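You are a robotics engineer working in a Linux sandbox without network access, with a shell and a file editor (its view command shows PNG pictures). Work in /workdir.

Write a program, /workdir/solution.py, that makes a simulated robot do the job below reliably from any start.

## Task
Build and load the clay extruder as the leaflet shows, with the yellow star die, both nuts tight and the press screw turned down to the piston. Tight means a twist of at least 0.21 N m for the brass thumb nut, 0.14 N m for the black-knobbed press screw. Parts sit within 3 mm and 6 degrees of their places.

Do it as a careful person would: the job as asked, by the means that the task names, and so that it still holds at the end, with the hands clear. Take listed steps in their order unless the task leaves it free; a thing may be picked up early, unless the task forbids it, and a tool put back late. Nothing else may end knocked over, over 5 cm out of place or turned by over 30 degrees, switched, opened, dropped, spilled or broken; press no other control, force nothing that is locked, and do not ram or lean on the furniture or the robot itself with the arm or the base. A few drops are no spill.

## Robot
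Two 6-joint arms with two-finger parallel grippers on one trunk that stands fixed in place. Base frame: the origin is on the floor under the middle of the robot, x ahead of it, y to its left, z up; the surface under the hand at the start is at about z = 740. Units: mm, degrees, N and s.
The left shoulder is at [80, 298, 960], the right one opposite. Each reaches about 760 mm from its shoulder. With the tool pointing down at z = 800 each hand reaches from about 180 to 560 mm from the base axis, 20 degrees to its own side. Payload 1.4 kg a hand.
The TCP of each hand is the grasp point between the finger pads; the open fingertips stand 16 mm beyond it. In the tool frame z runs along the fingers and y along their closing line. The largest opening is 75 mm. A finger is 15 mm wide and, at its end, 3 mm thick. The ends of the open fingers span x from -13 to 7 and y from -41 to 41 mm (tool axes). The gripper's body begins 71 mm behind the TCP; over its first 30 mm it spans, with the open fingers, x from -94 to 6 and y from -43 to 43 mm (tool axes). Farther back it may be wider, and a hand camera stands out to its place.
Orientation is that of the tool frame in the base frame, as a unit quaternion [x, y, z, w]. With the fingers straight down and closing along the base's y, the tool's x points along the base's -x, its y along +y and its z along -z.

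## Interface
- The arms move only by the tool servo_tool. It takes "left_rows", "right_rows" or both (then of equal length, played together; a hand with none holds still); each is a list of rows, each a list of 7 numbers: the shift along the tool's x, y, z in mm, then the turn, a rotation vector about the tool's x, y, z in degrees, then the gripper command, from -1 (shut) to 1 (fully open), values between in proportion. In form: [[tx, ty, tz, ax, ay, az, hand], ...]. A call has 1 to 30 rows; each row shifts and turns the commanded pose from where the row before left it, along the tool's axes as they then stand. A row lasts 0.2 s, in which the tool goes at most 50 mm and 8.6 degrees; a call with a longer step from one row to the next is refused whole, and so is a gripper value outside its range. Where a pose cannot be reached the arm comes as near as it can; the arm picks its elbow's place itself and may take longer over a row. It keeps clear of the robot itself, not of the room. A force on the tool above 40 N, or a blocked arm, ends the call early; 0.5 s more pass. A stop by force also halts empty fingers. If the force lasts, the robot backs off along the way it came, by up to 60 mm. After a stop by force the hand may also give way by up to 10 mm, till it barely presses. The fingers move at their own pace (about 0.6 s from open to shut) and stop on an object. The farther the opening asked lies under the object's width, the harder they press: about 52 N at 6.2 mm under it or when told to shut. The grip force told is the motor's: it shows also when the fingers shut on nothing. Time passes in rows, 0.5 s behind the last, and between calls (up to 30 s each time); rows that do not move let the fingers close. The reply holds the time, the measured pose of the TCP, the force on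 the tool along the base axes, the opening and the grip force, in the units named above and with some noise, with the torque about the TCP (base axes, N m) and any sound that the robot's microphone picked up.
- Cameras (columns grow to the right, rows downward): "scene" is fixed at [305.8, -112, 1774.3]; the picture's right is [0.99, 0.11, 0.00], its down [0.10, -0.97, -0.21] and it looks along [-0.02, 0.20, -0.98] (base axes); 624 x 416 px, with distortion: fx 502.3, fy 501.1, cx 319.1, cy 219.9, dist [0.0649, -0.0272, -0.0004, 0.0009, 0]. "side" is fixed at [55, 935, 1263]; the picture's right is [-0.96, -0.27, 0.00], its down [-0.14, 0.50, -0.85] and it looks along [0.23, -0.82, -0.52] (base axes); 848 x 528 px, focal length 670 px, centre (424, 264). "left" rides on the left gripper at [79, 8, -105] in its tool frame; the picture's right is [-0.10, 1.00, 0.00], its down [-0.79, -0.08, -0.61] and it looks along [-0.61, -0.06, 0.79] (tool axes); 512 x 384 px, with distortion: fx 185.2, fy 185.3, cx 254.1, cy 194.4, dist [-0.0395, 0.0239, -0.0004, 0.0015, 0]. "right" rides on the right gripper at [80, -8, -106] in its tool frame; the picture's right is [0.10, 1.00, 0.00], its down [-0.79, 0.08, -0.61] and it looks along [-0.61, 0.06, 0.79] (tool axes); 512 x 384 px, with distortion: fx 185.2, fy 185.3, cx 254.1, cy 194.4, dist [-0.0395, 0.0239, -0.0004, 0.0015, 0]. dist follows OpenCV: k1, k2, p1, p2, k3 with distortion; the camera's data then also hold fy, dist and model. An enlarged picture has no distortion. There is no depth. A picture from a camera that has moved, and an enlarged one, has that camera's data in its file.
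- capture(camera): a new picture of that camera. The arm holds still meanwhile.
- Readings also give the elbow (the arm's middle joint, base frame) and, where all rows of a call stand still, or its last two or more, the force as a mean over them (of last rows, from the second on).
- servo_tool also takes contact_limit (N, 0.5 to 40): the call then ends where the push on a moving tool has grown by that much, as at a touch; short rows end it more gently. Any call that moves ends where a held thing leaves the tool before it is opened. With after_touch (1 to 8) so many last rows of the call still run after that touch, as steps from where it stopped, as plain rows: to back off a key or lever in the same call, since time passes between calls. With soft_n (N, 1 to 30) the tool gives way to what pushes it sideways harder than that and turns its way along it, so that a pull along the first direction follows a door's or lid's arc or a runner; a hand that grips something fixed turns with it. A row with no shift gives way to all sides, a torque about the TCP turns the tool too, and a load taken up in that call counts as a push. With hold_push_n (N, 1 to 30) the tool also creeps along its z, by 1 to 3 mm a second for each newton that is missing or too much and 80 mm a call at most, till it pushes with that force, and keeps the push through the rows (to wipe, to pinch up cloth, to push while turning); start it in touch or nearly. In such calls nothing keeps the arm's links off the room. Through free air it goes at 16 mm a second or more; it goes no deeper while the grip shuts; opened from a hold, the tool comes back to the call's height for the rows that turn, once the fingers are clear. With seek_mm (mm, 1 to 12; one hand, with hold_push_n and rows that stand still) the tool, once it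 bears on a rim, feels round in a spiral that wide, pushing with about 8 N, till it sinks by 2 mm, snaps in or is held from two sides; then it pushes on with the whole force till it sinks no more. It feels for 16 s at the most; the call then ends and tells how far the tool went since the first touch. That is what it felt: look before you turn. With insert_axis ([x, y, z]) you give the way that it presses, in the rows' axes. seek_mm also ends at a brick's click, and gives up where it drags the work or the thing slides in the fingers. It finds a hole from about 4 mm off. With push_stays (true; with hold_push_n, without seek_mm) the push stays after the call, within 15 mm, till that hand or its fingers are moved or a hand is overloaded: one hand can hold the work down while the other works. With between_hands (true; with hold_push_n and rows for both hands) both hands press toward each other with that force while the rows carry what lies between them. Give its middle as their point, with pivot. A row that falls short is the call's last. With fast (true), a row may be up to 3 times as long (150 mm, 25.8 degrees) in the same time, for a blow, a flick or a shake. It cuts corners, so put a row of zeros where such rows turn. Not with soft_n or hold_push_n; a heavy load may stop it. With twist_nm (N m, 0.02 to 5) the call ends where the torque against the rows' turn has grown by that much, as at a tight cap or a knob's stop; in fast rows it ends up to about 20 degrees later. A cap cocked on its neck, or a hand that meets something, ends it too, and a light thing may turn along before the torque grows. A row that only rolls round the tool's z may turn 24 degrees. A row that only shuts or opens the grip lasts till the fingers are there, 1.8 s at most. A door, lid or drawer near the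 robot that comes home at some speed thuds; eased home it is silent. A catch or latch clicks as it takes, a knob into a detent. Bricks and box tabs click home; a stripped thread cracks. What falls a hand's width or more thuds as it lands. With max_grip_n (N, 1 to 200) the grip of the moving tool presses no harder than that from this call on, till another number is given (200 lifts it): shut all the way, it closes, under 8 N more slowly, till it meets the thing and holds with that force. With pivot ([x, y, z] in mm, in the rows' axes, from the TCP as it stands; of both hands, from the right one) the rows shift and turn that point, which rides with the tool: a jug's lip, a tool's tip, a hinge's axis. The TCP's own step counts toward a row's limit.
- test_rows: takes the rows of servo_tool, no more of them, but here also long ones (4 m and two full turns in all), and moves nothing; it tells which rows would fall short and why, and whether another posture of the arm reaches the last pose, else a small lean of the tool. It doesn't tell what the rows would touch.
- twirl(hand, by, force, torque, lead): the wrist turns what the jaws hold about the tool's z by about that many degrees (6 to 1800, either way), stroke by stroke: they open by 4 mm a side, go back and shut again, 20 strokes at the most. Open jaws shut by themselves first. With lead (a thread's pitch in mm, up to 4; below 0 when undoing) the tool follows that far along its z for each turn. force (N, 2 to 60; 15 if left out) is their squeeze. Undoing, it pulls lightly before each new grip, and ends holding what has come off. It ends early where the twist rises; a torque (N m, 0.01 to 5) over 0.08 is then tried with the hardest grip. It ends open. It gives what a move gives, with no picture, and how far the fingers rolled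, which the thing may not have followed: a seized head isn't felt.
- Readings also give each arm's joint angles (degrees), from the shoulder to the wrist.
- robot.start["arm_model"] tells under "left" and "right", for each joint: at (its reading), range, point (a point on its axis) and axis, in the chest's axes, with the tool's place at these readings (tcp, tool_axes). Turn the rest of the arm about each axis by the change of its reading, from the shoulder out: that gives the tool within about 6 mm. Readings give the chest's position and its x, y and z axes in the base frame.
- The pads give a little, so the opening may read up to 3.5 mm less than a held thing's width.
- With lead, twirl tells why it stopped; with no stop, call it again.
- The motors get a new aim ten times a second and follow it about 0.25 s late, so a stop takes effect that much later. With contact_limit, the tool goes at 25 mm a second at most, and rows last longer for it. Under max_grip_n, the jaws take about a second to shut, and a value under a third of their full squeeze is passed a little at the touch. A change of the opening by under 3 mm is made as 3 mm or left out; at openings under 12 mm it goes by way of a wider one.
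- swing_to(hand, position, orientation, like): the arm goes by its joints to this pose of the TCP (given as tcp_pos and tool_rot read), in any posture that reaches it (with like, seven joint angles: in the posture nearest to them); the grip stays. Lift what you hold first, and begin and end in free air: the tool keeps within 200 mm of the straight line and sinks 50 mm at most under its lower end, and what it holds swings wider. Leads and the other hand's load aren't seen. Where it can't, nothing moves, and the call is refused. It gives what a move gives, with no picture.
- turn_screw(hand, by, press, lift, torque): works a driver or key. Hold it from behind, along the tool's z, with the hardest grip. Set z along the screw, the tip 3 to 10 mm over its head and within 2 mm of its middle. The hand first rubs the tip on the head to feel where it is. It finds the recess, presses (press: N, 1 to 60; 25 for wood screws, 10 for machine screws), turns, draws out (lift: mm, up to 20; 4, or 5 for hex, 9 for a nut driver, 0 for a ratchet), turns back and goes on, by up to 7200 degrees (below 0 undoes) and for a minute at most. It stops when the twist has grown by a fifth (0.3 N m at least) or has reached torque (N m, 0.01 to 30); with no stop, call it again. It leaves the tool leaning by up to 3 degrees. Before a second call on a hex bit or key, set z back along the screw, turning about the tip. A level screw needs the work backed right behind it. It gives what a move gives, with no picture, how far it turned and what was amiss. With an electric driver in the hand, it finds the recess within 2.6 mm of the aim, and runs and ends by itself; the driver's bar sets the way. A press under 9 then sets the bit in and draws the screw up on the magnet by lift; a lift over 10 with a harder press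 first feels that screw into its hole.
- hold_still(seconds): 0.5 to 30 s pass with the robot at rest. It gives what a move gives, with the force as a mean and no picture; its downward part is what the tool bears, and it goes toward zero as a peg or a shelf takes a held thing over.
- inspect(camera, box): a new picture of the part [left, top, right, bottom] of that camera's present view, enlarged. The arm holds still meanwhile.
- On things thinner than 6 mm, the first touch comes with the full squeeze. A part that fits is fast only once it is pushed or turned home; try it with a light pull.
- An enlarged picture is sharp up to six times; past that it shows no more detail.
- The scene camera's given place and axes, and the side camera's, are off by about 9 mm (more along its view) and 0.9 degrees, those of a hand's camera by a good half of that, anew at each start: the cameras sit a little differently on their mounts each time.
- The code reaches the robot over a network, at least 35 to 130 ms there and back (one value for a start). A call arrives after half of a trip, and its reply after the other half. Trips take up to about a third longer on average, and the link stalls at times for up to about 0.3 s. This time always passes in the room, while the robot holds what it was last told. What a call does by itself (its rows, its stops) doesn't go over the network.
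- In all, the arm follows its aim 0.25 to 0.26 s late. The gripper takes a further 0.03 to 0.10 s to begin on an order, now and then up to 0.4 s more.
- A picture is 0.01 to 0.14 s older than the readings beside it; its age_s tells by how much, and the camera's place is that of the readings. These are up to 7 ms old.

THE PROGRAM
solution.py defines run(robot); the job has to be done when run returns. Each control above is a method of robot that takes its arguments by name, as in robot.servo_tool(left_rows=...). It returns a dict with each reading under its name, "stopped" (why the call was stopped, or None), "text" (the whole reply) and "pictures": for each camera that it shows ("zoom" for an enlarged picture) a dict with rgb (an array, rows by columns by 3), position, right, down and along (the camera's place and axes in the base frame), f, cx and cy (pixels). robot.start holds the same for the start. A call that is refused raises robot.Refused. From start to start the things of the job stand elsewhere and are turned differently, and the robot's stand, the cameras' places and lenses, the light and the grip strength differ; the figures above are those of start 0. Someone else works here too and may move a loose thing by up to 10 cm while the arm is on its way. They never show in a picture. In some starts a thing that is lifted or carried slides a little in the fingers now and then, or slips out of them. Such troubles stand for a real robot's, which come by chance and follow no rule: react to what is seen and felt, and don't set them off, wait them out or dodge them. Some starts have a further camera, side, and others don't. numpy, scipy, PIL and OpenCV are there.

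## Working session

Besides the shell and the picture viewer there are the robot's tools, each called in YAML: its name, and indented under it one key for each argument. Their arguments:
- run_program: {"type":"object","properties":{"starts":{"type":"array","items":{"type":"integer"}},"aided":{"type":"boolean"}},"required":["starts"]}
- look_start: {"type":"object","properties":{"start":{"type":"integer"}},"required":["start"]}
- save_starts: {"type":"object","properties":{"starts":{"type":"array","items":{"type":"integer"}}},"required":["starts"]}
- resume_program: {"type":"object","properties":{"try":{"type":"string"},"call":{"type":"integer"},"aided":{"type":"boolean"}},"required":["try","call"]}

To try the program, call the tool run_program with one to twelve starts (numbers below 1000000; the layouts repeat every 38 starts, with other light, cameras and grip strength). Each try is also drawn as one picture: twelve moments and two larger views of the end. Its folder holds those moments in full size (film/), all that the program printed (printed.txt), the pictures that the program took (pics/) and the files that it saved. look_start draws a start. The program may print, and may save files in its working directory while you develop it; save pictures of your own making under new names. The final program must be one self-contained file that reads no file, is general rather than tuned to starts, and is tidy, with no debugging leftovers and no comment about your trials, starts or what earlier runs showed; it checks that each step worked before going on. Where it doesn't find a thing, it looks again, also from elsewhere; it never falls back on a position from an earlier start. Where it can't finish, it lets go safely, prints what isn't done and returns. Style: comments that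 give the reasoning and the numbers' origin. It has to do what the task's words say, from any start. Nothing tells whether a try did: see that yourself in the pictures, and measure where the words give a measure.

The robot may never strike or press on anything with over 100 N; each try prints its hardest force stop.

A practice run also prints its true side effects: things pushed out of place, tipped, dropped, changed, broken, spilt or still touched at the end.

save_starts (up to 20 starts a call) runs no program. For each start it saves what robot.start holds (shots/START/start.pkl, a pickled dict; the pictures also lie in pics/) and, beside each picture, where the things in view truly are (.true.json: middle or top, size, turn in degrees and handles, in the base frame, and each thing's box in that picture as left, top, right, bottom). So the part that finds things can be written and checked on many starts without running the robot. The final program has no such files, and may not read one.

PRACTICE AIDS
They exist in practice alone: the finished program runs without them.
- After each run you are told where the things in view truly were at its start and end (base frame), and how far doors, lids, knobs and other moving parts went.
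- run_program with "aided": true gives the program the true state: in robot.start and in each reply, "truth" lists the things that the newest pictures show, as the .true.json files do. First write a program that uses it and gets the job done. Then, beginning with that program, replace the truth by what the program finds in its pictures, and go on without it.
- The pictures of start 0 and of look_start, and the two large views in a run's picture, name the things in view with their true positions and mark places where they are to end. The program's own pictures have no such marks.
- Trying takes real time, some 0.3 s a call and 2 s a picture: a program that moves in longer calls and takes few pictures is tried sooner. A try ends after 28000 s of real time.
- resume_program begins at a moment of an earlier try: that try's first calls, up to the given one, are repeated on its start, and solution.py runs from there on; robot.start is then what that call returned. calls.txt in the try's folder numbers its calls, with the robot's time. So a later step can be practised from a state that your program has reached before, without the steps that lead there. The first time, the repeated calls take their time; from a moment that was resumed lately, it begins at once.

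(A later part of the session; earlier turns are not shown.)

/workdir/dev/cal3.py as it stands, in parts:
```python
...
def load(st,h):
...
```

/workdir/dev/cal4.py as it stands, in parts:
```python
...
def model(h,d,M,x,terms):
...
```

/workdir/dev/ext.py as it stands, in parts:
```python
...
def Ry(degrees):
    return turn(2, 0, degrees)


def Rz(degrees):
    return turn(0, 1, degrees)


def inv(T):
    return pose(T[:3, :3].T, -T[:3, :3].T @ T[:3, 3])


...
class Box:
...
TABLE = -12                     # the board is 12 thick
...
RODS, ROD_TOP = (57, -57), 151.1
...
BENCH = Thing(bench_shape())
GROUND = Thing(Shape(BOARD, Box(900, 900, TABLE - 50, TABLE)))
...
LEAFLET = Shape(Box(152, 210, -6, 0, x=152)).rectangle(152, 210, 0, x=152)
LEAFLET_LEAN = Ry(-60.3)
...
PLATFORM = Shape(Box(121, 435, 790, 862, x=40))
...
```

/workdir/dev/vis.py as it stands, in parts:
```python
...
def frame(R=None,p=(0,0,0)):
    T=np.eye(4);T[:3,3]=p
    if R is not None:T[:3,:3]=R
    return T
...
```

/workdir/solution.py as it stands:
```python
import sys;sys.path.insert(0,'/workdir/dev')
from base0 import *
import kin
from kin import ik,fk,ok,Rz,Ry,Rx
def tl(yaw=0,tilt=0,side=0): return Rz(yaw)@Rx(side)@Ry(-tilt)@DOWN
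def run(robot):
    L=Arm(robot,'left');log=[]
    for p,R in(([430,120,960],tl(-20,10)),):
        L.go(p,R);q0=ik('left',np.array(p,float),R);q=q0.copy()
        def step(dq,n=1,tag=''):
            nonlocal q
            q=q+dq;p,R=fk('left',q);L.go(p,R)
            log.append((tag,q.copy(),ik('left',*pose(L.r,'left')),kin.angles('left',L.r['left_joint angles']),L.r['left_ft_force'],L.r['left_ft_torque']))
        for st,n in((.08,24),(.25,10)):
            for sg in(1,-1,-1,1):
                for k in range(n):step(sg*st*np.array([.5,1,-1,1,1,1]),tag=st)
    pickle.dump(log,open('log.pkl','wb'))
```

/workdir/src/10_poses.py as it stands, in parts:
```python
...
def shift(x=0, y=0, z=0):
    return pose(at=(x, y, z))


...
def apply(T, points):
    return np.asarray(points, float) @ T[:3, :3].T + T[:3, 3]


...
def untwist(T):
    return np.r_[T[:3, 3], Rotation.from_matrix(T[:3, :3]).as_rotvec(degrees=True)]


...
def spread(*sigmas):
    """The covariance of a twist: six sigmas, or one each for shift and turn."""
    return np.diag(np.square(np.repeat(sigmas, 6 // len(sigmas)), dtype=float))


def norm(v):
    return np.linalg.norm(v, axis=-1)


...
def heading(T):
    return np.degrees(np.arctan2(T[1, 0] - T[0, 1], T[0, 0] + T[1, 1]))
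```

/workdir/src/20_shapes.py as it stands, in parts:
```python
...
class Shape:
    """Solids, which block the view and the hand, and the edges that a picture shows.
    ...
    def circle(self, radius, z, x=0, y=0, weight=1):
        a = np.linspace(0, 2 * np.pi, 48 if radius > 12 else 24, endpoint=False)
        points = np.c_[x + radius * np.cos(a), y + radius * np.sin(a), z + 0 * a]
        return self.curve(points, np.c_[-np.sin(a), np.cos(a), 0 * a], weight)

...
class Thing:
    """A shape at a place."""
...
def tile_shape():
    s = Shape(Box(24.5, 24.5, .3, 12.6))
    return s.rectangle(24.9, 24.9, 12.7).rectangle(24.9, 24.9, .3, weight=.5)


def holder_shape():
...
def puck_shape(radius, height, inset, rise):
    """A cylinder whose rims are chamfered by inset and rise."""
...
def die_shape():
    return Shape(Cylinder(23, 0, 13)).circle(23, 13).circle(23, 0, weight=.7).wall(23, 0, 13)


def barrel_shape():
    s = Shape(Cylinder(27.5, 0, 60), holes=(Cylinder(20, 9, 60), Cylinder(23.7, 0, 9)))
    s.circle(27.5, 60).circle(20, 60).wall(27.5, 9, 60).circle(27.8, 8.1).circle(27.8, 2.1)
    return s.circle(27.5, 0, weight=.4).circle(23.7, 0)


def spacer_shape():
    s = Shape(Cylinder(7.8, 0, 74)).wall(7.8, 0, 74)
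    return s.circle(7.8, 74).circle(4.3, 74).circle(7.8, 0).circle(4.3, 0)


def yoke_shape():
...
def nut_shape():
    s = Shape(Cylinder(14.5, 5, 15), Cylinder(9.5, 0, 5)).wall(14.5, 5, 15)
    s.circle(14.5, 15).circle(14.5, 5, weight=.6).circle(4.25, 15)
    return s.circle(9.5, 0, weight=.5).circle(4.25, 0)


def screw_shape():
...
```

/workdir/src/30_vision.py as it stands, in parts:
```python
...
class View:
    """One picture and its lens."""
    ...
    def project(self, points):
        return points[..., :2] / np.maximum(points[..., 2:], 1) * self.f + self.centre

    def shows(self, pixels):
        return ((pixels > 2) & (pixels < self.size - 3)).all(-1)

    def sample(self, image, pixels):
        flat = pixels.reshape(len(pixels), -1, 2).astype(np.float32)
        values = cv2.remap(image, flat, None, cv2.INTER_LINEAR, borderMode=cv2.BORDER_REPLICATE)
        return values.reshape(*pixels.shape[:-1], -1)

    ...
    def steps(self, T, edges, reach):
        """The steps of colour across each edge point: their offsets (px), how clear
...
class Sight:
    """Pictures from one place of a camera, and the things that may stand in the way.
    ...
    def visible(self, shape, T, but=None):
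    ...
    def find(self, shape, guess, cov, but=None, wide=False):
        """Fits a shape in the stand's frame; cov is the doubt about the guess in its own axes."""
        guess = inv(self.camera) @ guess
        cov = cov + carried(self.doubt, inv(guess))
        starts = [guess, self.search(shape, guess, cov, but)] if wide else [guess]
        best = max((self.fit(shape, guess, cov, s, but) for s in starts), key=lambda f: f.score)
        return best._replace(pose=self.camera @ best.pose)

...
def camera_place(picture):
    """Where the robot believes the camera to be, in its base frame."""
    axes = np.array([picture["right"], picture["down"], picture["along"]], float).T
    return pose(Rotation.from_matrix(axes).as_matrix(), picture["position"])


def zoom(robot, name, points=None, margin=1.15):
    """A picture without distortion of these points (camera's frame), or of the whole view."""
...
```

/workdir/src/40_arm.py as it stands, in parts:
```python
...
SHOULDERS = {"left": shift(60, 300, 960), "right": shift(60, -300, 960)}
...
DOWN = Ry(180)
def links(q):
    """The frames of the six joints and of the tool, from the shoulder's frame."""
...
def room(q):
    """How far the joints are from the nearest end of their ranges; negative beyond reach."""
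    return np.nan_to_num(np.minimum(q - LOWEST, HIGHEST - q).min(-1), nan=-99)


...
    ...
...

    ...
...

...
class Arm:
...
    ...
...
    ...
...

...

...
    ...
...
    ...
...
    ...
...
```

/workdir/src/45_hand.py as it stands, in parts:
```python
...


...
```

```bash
def weight_torques(frames):
    """The torques (N m) of the links' weight, from rough masses (kg) of an arm of this size."""
    at, axes = frames[:, :3, 3], joint_axes(frames)
    masses = np.array([1.3, 1, .45, .4, .35, .6])
    places = np.array([(at[1] + at[2]) / 2, (at[2] + at[3]) / 2, at[3], at[4],
                       *apply(frames[6], [(-44, 0, -130), (-35, 0, -75)])])
    borne = np.array([2, 3, 3, 4, 5, 6]) > np.arange(6)[:, None]
    moments = (borne * masses) @ places - (borne @ masses)[:, None] * at[:6]
    return (np.cross(moments, [0, 0, -9.81e-3]) * axes).sum(1)


class Calibration:
    """Where an arm truly is for given readings.

    Five groups of six numbers explain the difference to about 0.3 mm: the joints'
    zero errors, their sag per N m of weight, their flex per degree that they trail
    the command, and twists of the shoulder and of the camera on its mount.
    """
    USUAL = np.r_[np.zeros(6), 0, .04, 0, .3, .7, 0, .35, .06, .04, .06, .22, .15, np.zeros(12)]
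    SIGMA = np.r_[np.full(6, 2.5), .01, .03, .03, .25, .4, .1, .12, .05, .05, .08, .1, .1,
                  15, 15, 15, 1.2, 1.2, 1.2, 6, 6, 8, .6, .6, .6]
    REST = spread(.35, .08)     # what the model leaves unexplained at the camera

    def __init__(self, shoulder, mount):
        self.given_shoulder, self.given_mount = shoulder, mount
        self.values, self.cov = self.USUAL.copy(), np.diag(self.SIGMA ** 2)
        self.records = []
        self.update()

    def update(self):
        self.zero, self.sag, self.flex, at_shoulder, at_mount = self.values.reshape(5, 6)
        self.shoulder = self.given_shoulder @ twist(at_shoulder)
        self.mount = self.given_mount @ twist(at_mount)

    def error(self, q, trail):
        return self.zero + self.sag * weight_torques(links(q)) + self.flex * trail

    def frames(self, q, trail):
        return self.shoulder @ links(q + self.error(q, trail))

    def camera(self, q, trail):
        """The camera's pose, and its twist for a unit of each value."""
        frames = self.frames(q, trail)
        camera = frames[6] @ self.mount
        joints = jacobian_at(frames, camera)
        return camera, np.hstack([joints, joints * weight_torques(links(q)), joints * trail,
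                                  adjoint(inv(camera) @ self.shoulder), np.eye(6)])

    def learn(self, q, trail, camera, information):
        """Adds a measured camera pose and solves again, distrusting those that disagree."""
        information = information @ np.linalg.inv(np.eye(6) + self.REST @ information)
        self.records = self.records[:12] + self.records[12:][-40:] + [(q, trail, camera, information)]
        for attempt in range(3 if len(self.records) < 12 else 1):
            total = np.diag(self.SIGMA ** -2.)
            pull = total @ (self.USUAL - self.values)
            for q, trail, camera, information in self.records:
                model, slopes = self.camera(q, trail)
                miss = untwist(inv(model) @ camera)
                settled = attempt > 0 or len(self.records) >= 12
                weight = 1 / (1 + settled * (miss @ information @ miss) / 30)
                total += weight * slopes.T @ information @ slopes
                pull += weight * slopes.T @ information @ miss
            self.cov = np.linalg.inv(total)
            self.values = self.values + self.cov @ pull
            self.update()


class Arm:
    """One arm, steered by its joint readings so that the true tool gets where it should."""

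    # How far (degrees) friction leaves each joint behind its command, as measured in free air.
    FRICTION = np.array([.2, .65, .45, .5, .45, .45])

    def __init__(self, robot, name, base):
        self.robot, self.name = robot, name
        self.read(robot.start)
        self.command, self.opening = self.q.copy(), 75.
        read_tool = SHOULDERS[name] @ links(self.q)[6]
        mount = inv(read_tool) @ camera_place(robot.start["pictures"][name])
        self.model = Calibration(base @ SHOULDERS[name], mount)
        self.lag = np.array([-self.FRICTION, self.FRICTION])    # after a move down, and up
        self.seen_at, self.residue = self.q, np.zeros(6)

    def read(self, reply):
        """Blends the joint and tool readings, which are rounded in different ways."""
        self.reply = {key[len(self.name) + 1:]: v for key, v in reply.items() if key.startswith(self.name)}
        j, side = self.reply["joint angles"], 1 if self.name == "left" else -1
        q = np.array([-side * j[0], j[1], j[3] - 90, j[4] - 90, side * (j[5] - 90), side * j[6]])
        frames = SHOULDERS[self.name] @ links(q)
        tool = pose(Rotation.from_quat(self.reply["tool_rot"]).as_matrix(), self.reply["tcp_pos"])
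        noise = np.repeat([.1, .06], 3)
        slopes = jacobian_at(frames, frames[6]) / noise[:, None]
        miss = untwist(inv(frames[6]) @ tool) / noise
        self.q = q + np.linalg.solve(slopes.T @ slopes + np.eye(6) / .04 ** 2, slopes.T @ miss)

    @property
    def width(self):
        return self.reply["grip_width"]

    @property
    def trail(self):
        return np.clip(self.q - self.command, -3, 3)

    def correction(self, q):
        """What the last picture showed beyond the model; it holds near that posture only."""
        return twist(self.residue * np.exp(-(norm(q - self.seen_at) / 25) ** 2))

    @property
    def tool(self):
        return self.model.frames(self.q, self.trail)[6] @ self.correction(self.q)

    def rough_joints(self, T):
        return joints_for(inv(self.model.shoulder) @ T) - self.model.zero

    def joints(self, T):
        """The readings at which the true tool is at T."""
        q = self.rough_joints(T)
        if room(q) < -5:
            raise Setback("a pose is out of reach")
        true = joints_for(inv(self.model.shoulder) @ T @ inv(self.correction(q)))
        q = true - self.model.error(q, self.trail)
        if room(q) < -5:
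            raise Setback("a pose is out of reach")
        return q

    def send(self, commands, **options):
        """Plays one row for each set of joint commands."""
        grip = float(np.clip(self.opening / 37.5 - 1, -1, 1))
        for first in range(0, len(commands), 30):
            batch = commands[first:first + 30]
            tools = [links(q)[6] for q in (self.command, *batch)]
            rows = [[*map(float, untwist(inv(a) @ b)), grip] for a, b in zip(tools, tools[1:])]
            reply = self.robot.servo_tool(**{self.name + "_rows": rows}, **options)
            self.read(reply)
            self.command = np.array(batch[-1])
            if reply["stopped"]:
                self.command = self.q.copy()
                raise Setback(f"the {self.name} arm was stopped: {reply['stopped']}")

    def follow(self, waypoints, pace=35, rest=0):
        """Goes through the waypoints (readings), leading the command by the joints' friction.

        The pace is in mm a row; it is eased in and out so that nothing is jerked.
        """
        before, goal = self.q, waypoints[-1]
        last = goal - (waypoints[-2] if len(waypoints) > 1 else before)
        moving, side, joint = abs(last) > .06, (last > 0).astype(int), np.arange(6)
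        lead = np.where(moving, self.lag[side, joint], self.command - self.q if len(waypoints) == 1
                        else self.lag.mean(0))
        path = [self.command] + [q + lead for q in waypoints]
        fine = np.vstack([np.linspace(a, b, int(abs(b - a).max() / 2) + 1, endpoint=False)
                          for a, b in zip(path, path[1:])] + [path[-1]])
        tools = [links(q)[6] for q in fine]
        steps = np.array([untwist(inv(a) @ b) for a, b in zip(tools, tools[1:])])
        effort = np.maximum(norm(steps[:, :3]) / pace, norm(steps[:, 3:]) / min(7, pace / 2))
        done = np.r_[0, np.cumsum(effort + 1e-9)]
        n = int(np.ceil(done[-1] + min(2, 2 * done[-1])))
        speed = np.minimum(np.minimum(np.arange(n), np.arange(n)[::-1]) + 1, 3)
        at = np.cumsum(speed) / speed.sum() * done[-1]
        self.send([*np.transpose([np.interp(at, done, column) for column in fine.T]), *[path[-1]] * rest])
        return moving, side

    def go(self, goal, **options):
        """One move through free air, from which the joints' present friction is learnt."""
        before = self.q
        moving, side = self.follow([goal], **options)
        for j in np.flatnonzero(moving):
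            way, behind = 2 * side[j] - 1, self.command[j] - self.q[j]
            if way * (self.q[j] - before[j]) > .05:
                self.lag[side[j], j] += .7 * (behind - self.lag[side[j], j])
            else:
                self.lag[side[j], j] += way * min(abs(goal[j] - self.q[j]), .25)
        self.lag = np.clip(self.lag, -1.5 - 2 * self.FRICTION, 1.5 + 2 * self.FRICTION)

    def settle(self, T, within=1., point=np.eye(4), tries=10):
        """Corrects until the point (a pose in the tool's frame) is that near to where T puts it.

        Height counts less than the sides, since the heavy joints that set it stick most.
        """
        scale = np.array([1, 1, .5, 1, 1, 1]) / within
        for attempt in range(tries + 1):
            here = self.tool @ point
            miss = np.r_[(T @ point - here)[:3, 3], untwist(T @ inv(self.tool))[3:]] * scale
            if norm(miss) < 1 or attempt == tries:
                break
            goal = self.joints(T)
            if abs(goal - self.q).max() < 1.5:
                frames = self.model.frames(self.q, self.trail)
                slopes = jacobian_at(frames, pose(at=here[:3, 3])) * scale[:, None]
                goal = self.q + fewest_steps(slopes, miss)
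            self.go(goal)
        return norm(miss) < 1

    def grip(self, opening, **options):
        self.opening = opening
        self.send([self.command], **options)

    def look(self, hiders, *regions, wide=False):
        """Pictures of the regions (points, or None for all), with the camera's place refined."""
        camera = self.tool @ self.model.mount
        model, slopes = self.model.camera(self.q, self.trail)
        doubt = slopes @ self.model.cov @ slopes.T + self.model.REST
        views = [zoom(self.robot, self.name, r if r is None else apply(inv(camera), r)) for r in regions]
        fingers = Thing(finger_shape(round(self.width)), self.tool)
        sight = Sight(views, model, 3 * doubt, [*hiders, fingers])
        found = sight.find_camera(wide)
        sight.anchored = found.score > .4 and found.count > 30
        if sight.anchored:
            gained = np.linalg.inv(found.cov) - np.linalg.inv(sight.doubt)
            self.model.learn(self.q, self.trail, found.pose, gained)
            sight.camera, sight.doubt = found.pose, found.cov
        self.seen_at = self.q
        self.residue = untwist(inv(self.model.frames(self.q, self.trail)[6])
                               @ sight.camera @ inv(self.model.mount))
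        fingers.place = self.tool
        return sight


def fewest_steps(slopes, miss):
    """Joint steps that remove most of a miss. Each joint that moves stops a little
    off (the sigmas below, in degrees), so only those worth that risk take part."""
    risk = norm(slopes.T * np.array([.06, .14, .12, .12, .1, .1])[:, None]) ** 2
    best, least = np.zeros(6), np.inf
    for subset in range(1, 64):
        used = np.array([subset >> j & 1 for j in range(6)], bool)
        A = slopes[:, used]
        step = np.linalg.solve(A.T @ A + np.diag(risk[used]), A.T @ miss)
        cost = norm(miss - A @ step) ** 2 + risk[used] @ (1 + step ** 2)
        if cost < least and abs(step).min() > .06:
            best, least = np.zeros(6), cost
            best[used] = step
    return best


class Setback(Exception):
    """A step did not go as planned; the job looks again and tries anew."""

E
cat > 45_hand.py <<'E'

# ------------------------------------------------------------ the hand's bulk

# A finger is a wedge, measured in pictures (tool axes): at each z, its back edge's x and its thickness.
FINGER_Z = (-67, -60, -52, -48, -38, -20, 1, 15.7)
FINGER_BACK = (-97, -97, -97, -80, -60, -40, -20, -6.5)
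FINGER_THICK = (25, 25, 22, 21, 17.5, 11, 7, 3)
FINGER_FRONT = 6.3


@lru_cache
def finger_shape(width):
    """Both fingers as stacks of boxes, a little too large, for what they hide."""
    boxes = []
    for z0, z1 in ((-60, -40), (-40, -20), (-20, -2), (-2, 8), (8, 17.5)):
        back, thick = np.interp(z0, FINGER_Z, FINGER_BACK) - 1, np.interp(z0, FINGER_Z, FINGER_THICK) + 2
        front = FINGER_FRONT + 1.5
        boxes += [Box((front - back) / 2, thick / 2, z0, z1, (front + back) / 2, y * (width + thick - 2) / 2)
                  for y in (-1, 1)]
    return Shape(*boxes)


def ball_grid(xs, ys, zs, radius):
    points = np.array(np.meshgrid(xs, ys, zs)).reshape(3, -1).T
    return np.c_[points, np.full(len(points), radius)]


@lru_cache
def hand_balls(width):
    """The hand as balls (x, y, z, radius) in the tool's frame; the fingers' are mere points."""
    balls = []
    for z in np.linspace(FINGER_Z[0], FINGER_Z[-1], 21):
        back, thick = np.interp(z, FINGER_Z, FINGER_BACK), np.interp(z, FINGER_Z, FINGER_THICK)
        xs = np.linspace(back, FINGER_FRONT, int((FINGER_FRONT - back) / 6) + 2)
        for side in (-1, 1):
            balls.append(ball_grid(xs, side * (width / 2 + thick), z, 0))
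            balls.append(ball_grid(xs[[0, -1]], side * (width / 2 + thick * np.array([0, .33, .67])), z, 0))
            balls.append(ball_grid(xs[1:-1:2], side * width / 2, z, 0))
    balls += [ball_grid(np.linspace(-87, 1, 10), np.linspace(-35, 35, 8), (-68, -78), 8),   # body
              ball_grid(-44, 0, np.linspace(-95, -185, 7), 31),                             # motor
              ball_grid(-80, (-12, 12), (-90, -105), 14),                                   # its plug
              ball_grid(np.linspace(-10, 75, 10), (-4, 4), -121, 8),                        # stalk
              ball_grid(88, (-8, 8), -116, 20)]                                             # camera
    return np.vstack(balls)


def arm_balls(frames, width):
    """The hand, the wrist's motors and the forearm as balls, for the arm's true frames."""
    hand = hand_balls(round(width))
    wrist = [apply(frames[4], (68, 0, 0)), *np.linspace(frames[2, :3, 3], frames[3, :3, 3], 5),
             frames[4, :3, 3]]
    return np.vstack([np.c_[apply(frames[6], hand[:, :3]), hand[:, 3]], np.c_[wrist, np.full(7, 45)]])


def clearance(balls, things, enough=30):
    """The least gap between the balls and the things, counted up to enough."""
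    points, radii = balls[:, :3], balls[:, 3]
    least = enough
    for thing in things:
        corners = apply(thing.place, thing.shape.corners)
        outside = np.maximum(corners.min(0) - points, points - corners.max(0))
        near = np.maximum(np.maximum(outside[:, 0], outside[:, 1]), outside[:, 2]) - radii < least
        if near.any():
            least = min(least, (thing.distance(points[near]) - radii[near]).min())
    return least

E
cd /workdir && cat > build.py <<'E'
"""build.py [tail.py]: joins src/*.py into dev/ext.py; solution.py = that plus an optional dev tail"""
import glob,sys
src=''.join(open(f).read() for f in sorted(glob.glob('/workdir/src/*.py'))).rstrip()+'\n'
open('/workdir/dev/ext.py','w').write(src)
if len(sys.argv)>1 and sys.argv[1]=='final':open('/workdir/solution.py','w').write(src)
elif len(sys.argv)>1:open('/workdir/solution.py','w').write(src+'\n\n'+''.join(open('/workdir/dev/'+t).read() for t in sys.argv[1:]))
E
python3 build.py && cd dev && python3 -c "
from ext import *
import kin,time
q=np.array([10,20,-5,-80,12,30.]);F=SHOULDERS['left']@links(q);print(np.abs(F[6][:3,3]-kin.fk('left',q)[0]).max(),joints_for(links(q)[6]))
import cal4;print(weight_torques(links(q)),cal4.torque('left',q))
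t=time.time()
for i in range(100):b=arm_balls(links(q),50);c=clearance(b,[BENCH,GROUND])
print(len(b),c,(time.time()-t)*10)
"
```

```text
4.547473508864641e-13 [ 10.  20.  -5. -80.  12.  30.]
[ 0.   10.21  7.15  1.46 -0.05 -0.02] [ 0.   10.21  7.15  1.46 -0.05 -0.02]
1124 30 0.21053314208984375
```

```bash
cd /workdir/src && python3 - <<'E'
import re
s=open('40_arm.py').read()
s=s.replace('''    def __init__(self, robot, name, base):
        self.robot, self.name = robot, name''','''    def __init__(self, robot, name):
        self.robot, self.name = robot, name''').replace("Calibration(base @ SHOULDERS[name], mount)","Calibration(SHOULDERS[name], mount)")
open('40_arm.py','w').write(s)
E
cat > 50_parts.py <<'E'

# ------------------------------------------------------------------ the parts

class Kind:
    """A kind of part: its shape, which has its origin in the middle of its foot, and how to grip it.

    The fingers close along y, on the given width. Their tips reach down to one of
    the heights in tips, which leave the part's lower end free for what it goes into.
    """

    def __init__(self, name, shape, width, tips, alike=24, squeeze=200, offsets=(0,)):
        self.name, self.shape, self.width, self.squeeze = name, shape, width, squeeze
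        self.round = alike == 24
        self.turns = np.array([Rz(360 / alike * k) for k in range(alike)])
        grips, costs = [], []
        for tilt in np.arange(-120, 121, 7.5):
            # The pad's middle is 10 beyond the TCP; a tilt lets a corner of the tip dip lower.
            corner = np.radians(min(abs(tilt), 45))
            dip = (FINGER_Z[-1] - 10) * np.cos(corner) + FINGER_FRONT * np.sin(corner)
            for rank, tip in enumerate(tips):
                for x in offsets:
                    grips.append(shift(x, 0, tip + dip) @ Ry(-tilt) @ DOWN @ shift(z=-10))
                    costs.append(((tilt - 5) / 30) ** 2 + rank + abs(x) / 20)
        self.grips, self.grip_costs = np.array(grips), np.array(costs)


TILE = Kind("white tile", tile_shape(), 50, (4,), alike=4)
HOLDER = Kind("die holder", holder_shape(), 58, (2.2,), alike=2, offsets=(0, -12, 12, -24, 24))
DIE = Kind("yellow star die", die_shape(), 46, (5,))
BARREL = Kind("barrel", barrel_shape(), 55, (35, 44))
SLUG = Kind("clay slug", puck_shape(19, 40, 2.5, 3), 38, (24,), squeeze=6)   # clay dents from 7 N on
PISTON = Kind("piston", puck_shape(19.5, 24, 1.4, 2), 39, (12.5,))
SPACER = Kind("spacer", spacer_shape(), 15.6, (48, 57))
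YOKE = Kind("yoke", yoke_shape(), 36, (2,), alike=2, offsets=(0, -20, 20))
NUT = Kind("thumb nut", nut_shape(), 29, (3.5,))
SCREW = Kind("press screw", screw_shape(), 43, (57,))

# The leaflet's steps. The heights follow from the parts' sizes: where a part's foot
# meets what it goes into or onto, where it is let go, and where it ends.
Step = namedtuple("Step", "kind spot entry release seat")
STEPS = (Step(TILE, shift(), 12, 10, 10),
         Step(HOLDER, Rz(90), ROD_TOP, 42, 42),
         Step(DIE, shift(), 54, 50, 50),
         Step(BARREL, shift(), 63, 54, 54),
         Step(SLUG, shift(), 114, 92.5, 63),
         Step(PISTON, shift(), 114, 103, 103),
         *(Step(SPACER, shift(y=y), ROD_TOP, 54, 54) for y in RODS),
         Step(YOKE, Rz(90), ROD_TOP, 128, 128),
         *(Step(NUT, shift(y=y), ROD_TOP, 149, 138) for y in RODS),
         Step(SCREW, shift(), 143, 141, 127))


class Part(Thing):
    def __init__(self, kind, place):
        super().__init__(kind.shape, place)
        self.kind = kind

E
cat > 60_plan.py <<'E'

# ------------------------------------------------------------------- planning

def gap(arm, q, things, width=None, held=None, enough=30):
    """The room round the arm, and the thing in its hand (tool's frame), at these readings."""
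    frames = arm.model.shoulder @ links(q + arm.model.zero)
    balls = arm_balls(frames, arm.width if width is None else width)
    if held:
        skin = apply(frames[6] @ held.place, held.shape.skin)
        balls = np.vstack([balls, np.c_[skin, np.zeros(len(skin))]])
    return clearance(balls, things, enough)


def strain(q):
    """A cost for postures near the joints' ends, with a stretched elbow or a bent wrist."""
    cost = (np.maximum(15 - room(q), 0) / 6) ** 2 + (q[..., 4] / 45) ** 2 + (q[..., 5] / 120) ** 2
    return np.where(room(q) > 4, cost + (np.minimum(q[..., 2] + 30, 0) / 20) ** 2, np.inf)


class Site:
    """All ways in which one arm can hold a part at a place and lift it straight up by rise.

    Costs start as those of the posture alone; the slow test for room is added
    only for the grips that come into question.
    """

    def __init__(self, arm, kind, place, rise, things):
        self.arm, self.kind, self.place, self.rise, self.things = arm, kind, place, rise, things
        self.tools = (place @ kind.turns)[None] @ kind.grips[:, None]
        self.low, self.high = (arm.rough_joints(shift(z=z) @ self.tools) for z in (0, rise))
        self.costs = (strain(self.low) + strain(self.high)) / 2
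        if rise < 50:   # on the table, the hand's back or its camera would strike it beyond 50 degrees
            self.costs[self.tools[..., 2, 2] > -np.cos(np.radians(60))] = np.inf
        self.tested = np.zeros(self.costs.shape, bool)

    def test(self, grip, k):
        low, high, width = self.low[grip, k], self.high[grip, k], self.kind.width + 7
        least = 10
        if gap(self.arm, low, [GROUND], width) < 1:
            least = 0
        for share in np.linspace(0, 1, 2 + int(self.rise / 35)):
            if least > 1:
                q = self.arm.rough_joints(shift(z=share * self.rise) @ self.tools[grip, k])
                least = min(least, gap(self.arm, q, self.things, width, enough=10))
        self.costs[grip, k] += ((10 - least) / 4) ** 2 if least > 1 else np.inf
        self.tested[grip, k] = True


Leg = namedtuple("Leg", "cost arm grip start end")


def best_leg(start, end, limit=np.inf):
    """The cheapest grip that serves at both sites, or None if none costs less than the limit."""
    while True:
        totals = start.kind.grip_costs + start.costs.min(1) + end.costs.min(1)
        grip = totals.argmin()
        if totals[grip] >= limit:
            return None
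        ends = [(site, site.costs[grip].argmin()) for site in (start, end)]
        untested = [(site, k) for site, k in ends if not site.tested[grip, k]]
        if not untested:
            return Leg(totals[grip], start.arm, grip, *(site.tools[grip, k] for site, k in ends))
        untested[0][0].test(grip, untested[0][1])


def free_path(arm, goal, things, held=None, margin=20):
    """Waypoints to the goal that keep the margin, or near the ends what room the ends have."""
    ends = np.array([arm.q, goal])
    gaps = np.array([gap(arm, q, things, held=held) for q in ends])

    def clear(a, b):
        line = np.linspace(a, b, int(abs(b - a).max() / 1.5) + 2)
        for q in line[np.random.default_rng(0).permutation(len(line))]:
            needed = min(margin, (gaps - 2 + .7 * abs(q - ends).max(1)).min())
            if gap(arm, q, things, held=held, enough=margin) < needed:
                return False
        return True

    if clear(*ends):
        return [goal]
    # Leaning the upper arm back and raising the forearm takes the hand up and in.
    lifts = [size * np.array(way) for size in (0, 4, 8, 13, 20, 30, 45)
             for way in ((0, -1, 0, 1, 0, 0), (0, -1, 1, 0, 0, 0), (0, -.3, -.7, 1, 0, 0), (0, -1, 0, 0, 0, 0))][3:]
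    vias = [[q + lift for lift in lifts if room(q + lift) > 1 and clear(q, q + lift)] for q in ends]
    pairs = [(a, b) for a in vias[0] for b in vias[1]]
    for a, b in sorted(pairs, key=lambda pair: norm(pair - ends).sum()):
        if clear(a, b):
            return [a, b, goal]
    raise Setback("no free way was found")

E
cat > 70_scene.py <<'E'

# ------------------------------------------------------------ the scene camera

def top_view(view, camera, height, low, high, step):
    """The picture redrawn on a level plane; rows run along x and columns along y."""
    x, y = np.meshgrid(np.arange(low[0], high[0], step), np.arange(low[1], high[1], step), indexing="ij")
    pixels = view.project(apply(inv(camera), np.stack([x, y, 0 * x + height], -1)))
    return view.sample(view.rgb, pixels), view.shows(pixels)


def find_bench(robot):
    """The scene camera's pose and the robot's base frame, both in the stand's frame."""
    view = zoom(robot, "scene")
    given = camera_place(robot.start["pictures"]["scene"])
    height = 740 - TABLE    # the task gives the table's height
    image, _ = top_view(view, given, height, (100, -700), (900, 700), 4)
    hue, saturation, _ = cv2.split(cv2.cvtColor(image, cv2.COLOR_RGB2HSV))
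    wood = ((hue > 6) & (hue < 23) & (saturation > 45)).astype(np.uint8)
    wood = cv2.morphologyEx(wood, cv2.MORPH_OPEN, np.ones((7, 7)))
    outlines = cv2.findContours(wood, cv2.RETR_EXTERNAL, cv2.CHAIN_APPROX_SIMPLE)[0]
    if not outlines:
        raise Setback("the board is not in view")
    corners = cv2.boxPoints(cv2.minAreaRect(max(outlines, key=cv2.contourArea)))[:, ::-1] * 4 + (100, -700)
    across = min(corners[1] - corners[0], corners[2] - corners[1], key=norm)
    fits = []
    for flip in (0, 180):
        stand = shift(*corners.mean(0), height) @ Rz(np.degrees(np.arctan2(*across[::-1])) + flip) @ shift(45)
        sight = Sight([view], inv(stand) @ given, spread(9, .9), [])    # the task's figures
        fits.append((sight.find(BENCH.shape, np.eye(4), spread(8, 12, 5, .1, .1, 1), wide=True), stand))
    found, stand = max(fits, key=lambda pair: pair[0].score)
    if found.score < .35:
        raise Setback("the stand is not in view")
    base = inv(found.pose) @ inv(stand)
    level = shift(*base[:2, 3], -height) @ Rz(heading(base))
    middle = apply(inv(base), (0, 0, 0))
    return base @ given, shift(*-apply(level, middle)[:2]) @ level

E
cat > 80_job.py <<'E'

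# -------------------------------------------------------------------- the job

class Job:
    def __init__(self, robot):
        self.robot = robot
        self.arms = [Arm(robot, name) for name in SHOULDERS]
        self.fixtures = [Thing(PLATFORM), Thing(Shape(Box(400, 900, 700, 905, x=600)))]
        self.loose, self.built = [], []

    def things(self, but=None):
        return [t for t in (*self.fixtures, *self.loose, *self.built) if t is not but]

    def travel(self, arm, goal, held=None, but=None, margin=20):
        path = free_path(arm, goal, [GROUND, *self.things(but)], held, margin)
        if len(path) == 1:
            arm.go(goal, pace=28 if held else 42)
        else:
            arm.follow(path, pace=28 if held else 42)

    def park(self, arm):
        """Swings the arm out to its side, clear of the other arm and of the scene camera's view."""
        goal = np.array([85 if arm.name == "left" else -85, -12, 5, -83, 0, 0])
        if abs(goal - arm.q).max() > 5:
            self.travel(arm, goal)

    def only(self, arm):
        for other in self.arms:
            if other is not arm:
                self.park(other)

    def find_bench(self):
        for arm in sorted(self.arms, key=lambda arm: -abs(arm.tool[1, 3])):
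            self.park(arm)
        self.scene_camera, self.base = find_bench(self.robot)
        self.fixtures = [BENCH, Thing(PLATFORM, self.base)]
        for arm in self.arms:
            arm.model.given_shoulder = self.base @ SHOULDERS[arm.name]
            arm.model.update()

    def calibrate(self, arm):
        """Looks at the stand from postures that tell most about the arm's errors."""
        self.only(arm)
        random = np.random.default_rng(1)
        toward = -inv(arm.model.shoulder)[:2, 3]
        bearing = np.degrees(np.arctan2(*-toward[::-1]))
        stand = Shape(Box(48, 85, 0, ROD_TOP)).corners
        postures = []
        for q in random.uniform((bearing - 35, -10, -35, -50, -30, -80), (bearing + 35, 70, 55, 15, 30, 80), (2500, 6)):
            q[3] -= 90 + q[1] + q[2] - 90
            seen = apply(inv(arm.model.frames(q, 0)[6] @ arm.model.mount), stand)
            # The hand camera sees 54 degrees to the sides and 46 up; the fingers fill its lower part.
            if (room(q) > 10 and (abs(seen[:, 0]) < seen[:, 2]).all() and norm(seen.mean(0)) < 520
                    and (abs(seen[:, 1] + .25 * seen[:, 2]) < .6 * seen[:, 2]).all()):
                postures.append((q, gap(arm, q, [GROUND, *self.things()], enough=80), arm.model.camera(q, 0)[1]))
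        for attempt in range(14):
            known = len(arm.model.records)
            if known >= 7:
                return
            margin = 35 if known else 75    # before the first picture the hand may be 40 mm off

            def worth(posture):
                q, room_left, slopes = posture
                gain = np.linalg.slogdet(arm.model.REST + slopes @ arm.model.cov @ slopes.T)[1]
                return gain - abs(q - arm.q).max() / 50 - 100 * (room_left < margin)

            q = postures.pop(int(np.argmax([worth(p) for p in postures])))[0]
            self.travel(arm, q, margin=30 if known else 60)
            arm.look(self.things(), None, Shape(Box(75, 110, 0, ROD_TOP + 20)).corners, wide=known < 4)
        raise Setback(f"the {arm.name} camera does not find the stand")

E
cd /workdir && cat > dev/t_common.py <<'E'
# ======================================================= dev helpers
import pickle, time, os, sys, json, traceback
cv2.setNumThreads(1)
np.set_printoptions(precision=2, suppress=True, linewidth=200)
class Counted:
    def __init__(s, robot, n=0): s.r = robot; s.start = robot.start; s.n = n; s.t = 0; s.last = robot.start; s.Refused = robot.Refused; s.truth = robot.start.get('truth')
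    def __getattr__(s, k):
        f = getattr(s.r, k)
        def g(**a):
            out = f(**a); s.n += 1; s.t = out.get('time_s', s.t); s.last = out; s.truth = out.get('truth', s.truth)
            if 'sound' in out['text'].lower() or 'hear' in out['text'].lower(): say('SOUND', [l for l in out['text'].split('\n') if 'sound' in l.lower() or 'hear' in l.lower()])
            return out
        return g
ROB = [None]
LOG = open('log.txt', 'w') if os.path.basename(os.getcwd())[:1].isdigit() else sys.stdout
def say(*a):
    r = ROB[0]
    print(f'[{r.n} {r.t:.0f}s]' if r else '', *[round(float(x), 2) if isinstance(x, float) else x for x in a], file=LOG, flush=True)
NFIT = [0]
_find = Sight.find
def overlay(sight, shape, T, but, text, guess=None):
    ims = []
    for v in sight.views:
        im = v.rgb[..., ::-1].copy()
        for X, col in ((guess, (255, 0, 255)), (T, (0, 255, 0))):
            if X is None: continue
            C = inv(sight.camera) @ X
            for u in v.project(apply(C, sight.visible(shape, C, but)[::1 if X is T else 3, :3])):
                if abs(u).max() < 5000: cv2.circle(im, tuple(np.round(u * 8).astype(int)), 7, col, -1, cv2.LINE_AA, 3)
        ims.append(im)
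    im = np.hstack(ims[-2:]); cv2.putText(im, text, (4, 18), 0, .6, (0, 255, 255), 2)
    return im
SAVEFITS = [True]
def find_dbg(self, shape, guess, cov, but=None, wide=False):
    f = _find(self, shape, guess, cov, but, wide)
    if ROB[0] and SAVEFITS[0]:
        os.makedirs('fits', exist_ok=True); NFIT[0] += 1
        name = 'bench' if shape is BENCH.shape else next((k.name.split()[-1] for k in globals().values() if isinstance(k, Kind) and k.shape is shape), 'other')
        cv2.imwrite(f'fits/{ROB[0].n:04d}_{NFIT[0]}_{name}.jpg', overlay(self, shape, f.pose, but, f'{ROB[0].n} {name} {f.score:.2f} n{f.count}', guess))
        if name != 'bench': pickle.dump(dict(n=ROB[0].n, nv=len(self.views), camera=self.camera, doubt=self.doubt, guess=guess, cov=cov, fit=tuple(f), name=name, views=[(cv2.imencode('.png', v.rgb)[1], v.f, v.centre) for v in self.views[-1:]]), open(f'fits/{ROB[0].n:04d}_{NFIT[0]}_{name}.pkl', 'wb'))
    return f
Sight.find = find_dbg
_learn = Calibration.learn
def learn_dbg(self, q, trail, camera, information):
    if ROB[0]: say('  cam miss', untwist(inv(self.camera(q, trail)[0] @ inv(self.mount)) @ camera @ inv(self.mount)))
    _learn(self, q, trail, camera, information)
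Calibration.learn = learn_dbg
class Pk(pickle.Pickler):
    def persistent_id(s, o):
        if isinstance(o, Counted): return 'robot'
        if isinstance(o, (Kind, Shape, Thing)):
            for k, v in globals().items():
                if v is o: return k
                if isinstance(v, (Kind, Thing)) and v.shape is o: return k + '.shape'
        if isinstance(o, type) and globals().get(o.__name__) is o: return o.__name__
class Upk(pickle.Unpickler):
    def persistent_load(s, k): return ROB[0] if k == 'robot' else eval(k)
def checkpoint(job, tag):
    with open(f'ck_{ROB[0].n}.pkl', 'wb') as f: Pk(f).dump((job, ROB[0].n, ROB[0].start))
    say('CHECKPOINT', tag)
def restore(robot):
    """resume: dev/resume.txt names the checkpoint file"""
    ROB[0] = Counted(robot)
    if robot.start.get('time_s', 1) == 0: return None
    job, n, start = Upk(open(open('/workdir/dev/resume.txt').read().strip(), 'rb')).load()
    ROB[0].n = n; ROB[0].start = start
    return job
E
cat > dev/t_exp1.py <<'E'
def run(robot):
    restore(robot); robot = ROB[0]
    job = Job(robot); job.find_bench(); say('base', untwist(job.base))
    # survey pictures for offline work
    pics = [robot.inspect(camera='scene', box=[0, 0, 624, 416])['pictures']['zoom']]
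    truth = robot.truth
    orig = robot.inspect
    views = [View(pics[0])]
    for y in (-400, -200, 0, 200, 400):
        for x in (-120, 100):
            views.append(zoom(robot, 'scene', apply(inv(job.scene_camera), Shape(Box(120, 110, -12, 40, x, y)).corners), 1))
    pickle.dump(dict(views=[(v.rgb, v.f, v.centre) for v in views], camera=job.scene_camera, base=job.base, truth=truth), open('survey.pkl', 'wb'))
    if os.getcwd().split('start')[-1] not in ('0', '5', '10'): return
    job.fixtures.append(Thing(LEAFLET, shift(165, -20, -12) @ LEAFLET_LEAN))
    for arm in job.arms:
        job.calibrate(arm); say(arm.model.values.reshape(5, 6))
    checkpoint(job, 'cal')
    arm = job.arms[0]; job.only(arm)
    go = arm.go
    def go2(goal, **k):
        q0 = arm.q; go(goal, **k); say('    go', goal - q0, 'miss', arm.q - goal, 'tcp', (arm.tool - T)[:3, 3])
    for yaw, tilt, y in ((-20, 25, 0), (-50, 25, 57)):
        T = shift(0, y, 205) @ Rz(yaw) @ Ry(-tilt) @ DOWN
        job.travel(arm, arm.joints(T)); arm.go = go2
        for z in (205, 190, 180, 176, 173, 171):
            T[2, 3] = z; say('z', z); say(arm.settle(T, .5))
        arm.go = go
E
python3 build.py t_common.py t_exp1.py; python3 - <<'E'
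import pickle,numpy as np
for s in range(20):
    S=pickle.load(open(f'/workdir/shots/{s}/start.pkl','rb'));print(s,np.round(S['left_tcp_pos']),np.round(S['right_tcp_pos']),end=' | ')
E
```

```text
0 [ 284.  278. 1019.] [267. -27. 976.] | 1 [304. 144. 975.] [319. -98. 976.] | 2 [ 301.  257. 1021.] [272. -14. 976.] | 3 [293. 159. 975.] [319. -97. 976.] | 4 [316. 237. 975.] [274. -24. 997.] | 5 [318. 237. 975.] [323. -96. 975.] | 6 [233. 502. 966.] [ 287. -425.  973.] | 7 [222. 503. 974.] [ 294. -416.  973.] | 8 [ 312.  243. 1008.] [269. -57. 975.] | 9 [201. 522. 974.] [272. -13. 976.] | 10 [312. 126. 975.] [ 314. -129.  980.] | 11 [ 229.  498. 1033.] [269. -60. 975.] | 12 [321. 230. 975.] [268. -57. 975.] | 13 [341. 199. 975.] [ 312. -122.  997.] | 14 [328. 277. 975.] [272. -40. 975.] | 15 [304. 139. 975.] [ 312. -124.  976.] | 16 [337. 303. 975.] [273. -10. 976.] | 17 [258. 468. 973.] [318. -98. 976.] | 18 [307. 356. 975.] [273.  -1. 976.] | 19 [340. 361. 975.] [270. -29. 976.] | 
```

```bash
cd /workdir && sed -i 's/-12, 5, -83, 0, 0\])/-5, 12, -14, 0, 0])/; s/q\[3\] -= 90 + q\[1\] + q\[2\] - 90/q[3] -= q[1] + q[2]/' src/80_job.py && python3 build.py t_common.py t_exp1.py
```

```text
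(no output)
```

run_program:
  starts: [0,5]
  aided: true

```text
start 0: the program ran to its end; ended at 159 s after 161 calls; force stops 0; side effects: none; picture: runs/009_start0/film.png
truly, at the start (base frame, mm): white catch tile middle [243.0, 205.0, 758.0], turned -90.0 degrees; silver die holder middle [262.0, 478.0, 758.0], turned 166.0 degrees; yellow star die middle [477.0, 147.0, 758.0], turned -162.0 degrees; aluminium barrel middle [343.0, 285.0, 782.0], turned -90.0 degrees; terracotta clay slug middle [258.0, 340.0, 772.0], turned -169.0 degrees; black piston middle [421.0, 391.0, 764.0], turned -174.0 degrees; steel spacer tube middle [438.0, 280.0, 789.0], turned -90.0 degrees; steel spacer tube middle [438.0, 350.0, 789.0], turned -90.0 degrees; red yoke middle [354.0, -65.0, 759.0], turned 97.0 degrees; brass thumb nut middle [291.0, -203.0, 759.0], turned 71.0 degrees; brass thumb nut middle [465.0, -135.0, 759.0], turned -75.0 degrees; black-knobbed press screw middle [529.0, -16.0, 755.0], turned -2.0 degrees; green strip die middle [238.0, -35.0, 758.0], turned -90.0 degrees; blue coil die middle [238.0, 125.0, 758.0], turned -90.0 degrees; extruder parts board middle [338.0, 120.0, 761.0], turned -90.0 degrees; red extruder stand middle [383.0, 120.0, 827.0], turned -90.0 degrees
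truly, at the end (base frame, mm): white catch tile middle [243.0, 205.0, 758.0], turned -90.0 degrees; silver die holder middle [262.0, 478.0, 758.0], turned 166.0 degrees; yellow star die middle [477.0, 147.0, 758.0], turned -162.0 degrees; aluminium barrel middle [343.0, 285.0, 782.0], turned -90.0 degrees; terracotta clay slug middle [258.0, 340.0, 772.0], turned -169.0 degrees; black piston middle [421.0, 391.0, 764.0], turned -174.0 degrees; steel spacer tube middle [438.0, 280.0, 789.0], turned -90.0 degrees; steel spacer tube middle [438.0, 350.0, 789.0], turned -90.0 degrees; red yoke middle [354.0, -65.0, 759.0], turned 97.0 degrees; brass thumb nut middle [291.0, -203.0, 759.0], turned 71.0 degrees; brass thumb nut middle [465.0, -135.0, 759.0], turned -75.0 degrees; black-knobbed press screw middle [529.0, -16.0, 755.0], turned -2.0 degrees; red extruder stand middle [383.0, 120.0, 827.0], turned -90.0 degrees; extruder parts board middle [338.0, 120.0, 761.0], turned -90.0 degrees; blue coil die middle [238.0, 125.0, 758.0], turned -90.0 degrees; extruder leaflet middle [656.0, 104.0, 873.0], turned -87.0 degrees

start 5: the program ran to its end; ended at 167 s after 164 calls; force stops 0; side effects: none; picture: runs/009_start5/film.png
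truly, at the start (base frame, mm): white catch tile middle [378.0, 155.0, 758.0], turned 1.0 degrees; silver die holder middle [377.0, 359.0, 758.0], turned 140.0 degrees; yellow star die middle [411.0, -5.0, 758.0], turned 28.0 degrees; aluminium barrel middle [449.0, 237.0, 782.0], turned 89.0 degrees; terracotta clay slug middle [495.0, 389.0, 772.0], turned 52.0 degrees; black piston middle [490.0, 489.0, 752.0], turned -173.0 degrees; steel spacer tube middle [588.0, 230.0, 789.0], turned -90.0 degrees; steel spacer tube middle [588.0, 300.0, 789.0], turned -90.0 degrees; red yoke middle [505.0, -114.0, 759.0], turned 93.0 degrees; brass thumb nut middle [566.0, -242.0, 759.0], turned 137.0 degrees; brass thumb nut middle [621.0, -193.0, 759.0], turned -83.0 degrees; black-knobbed press screw middle [607.0, -64.0, 767.0], turned -85.0 degrees; green strip die middle [388.0, -85.0, 758.0], turned -90.0 degrees; blue coil die middle [388.0, 75.0, 758.0], turned -90.0 degrees; extruder parts board middle [488.0, 70.0, 761.0], turned -90.0 degrees; red extruder stand middle [533.0, 70.0, 827.0], turned -90.0 degrees
truly, at the end (base frame, mm): white catch tile middle [378.0, 155.0, 758.0], turned 1.0 degrees; silver die holder middle [377.0, 359.0, 758.0], turned 140.0 degrees; yellow star die middle [411.0, -5.0, 758.0], turned 28.0 degrees; aluminium barrel middle [449.0, 237.0, 782.0], turned 89.0 degrees; terracotta clay slug middle [495.0, 389.0, 772.0], turned 52.0 degrees; black piston middle [490.0, 489.0, 752.0], turned -173.0 degrees; steel spacer tube middle [588.0, 230.0, 789.0], turned -90.0 degrees; steel spacer tube middle [588.0, 300.0, 789.0], turned -90.0 degrees; red yoke middle [505.0, -114.0, 759.0], turned 93.0 degrees; brass thumb nut middle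 [566.0, -242.0, 759.0], turned 137.0 degrees; brass thumb nut middle [621.0, -193.0, 759.0], turned -83.0 degrees; black-knobbed press screw middle [607.0, -64.0, 767.0], turned -85.0 degrees; red extruder stand middle [533.0, 70.0, 827.0], turned -90.0 degrees; extruder parts board middle [488.0, 70.0, 761.0], turned -90.0 degrees; blue coil die middle [388.0, 75.0, 758.0], turned -90.0 degrees; extruder leaflet middle [807.0, 60.0, 873.0], turned -81.0 degrees
```

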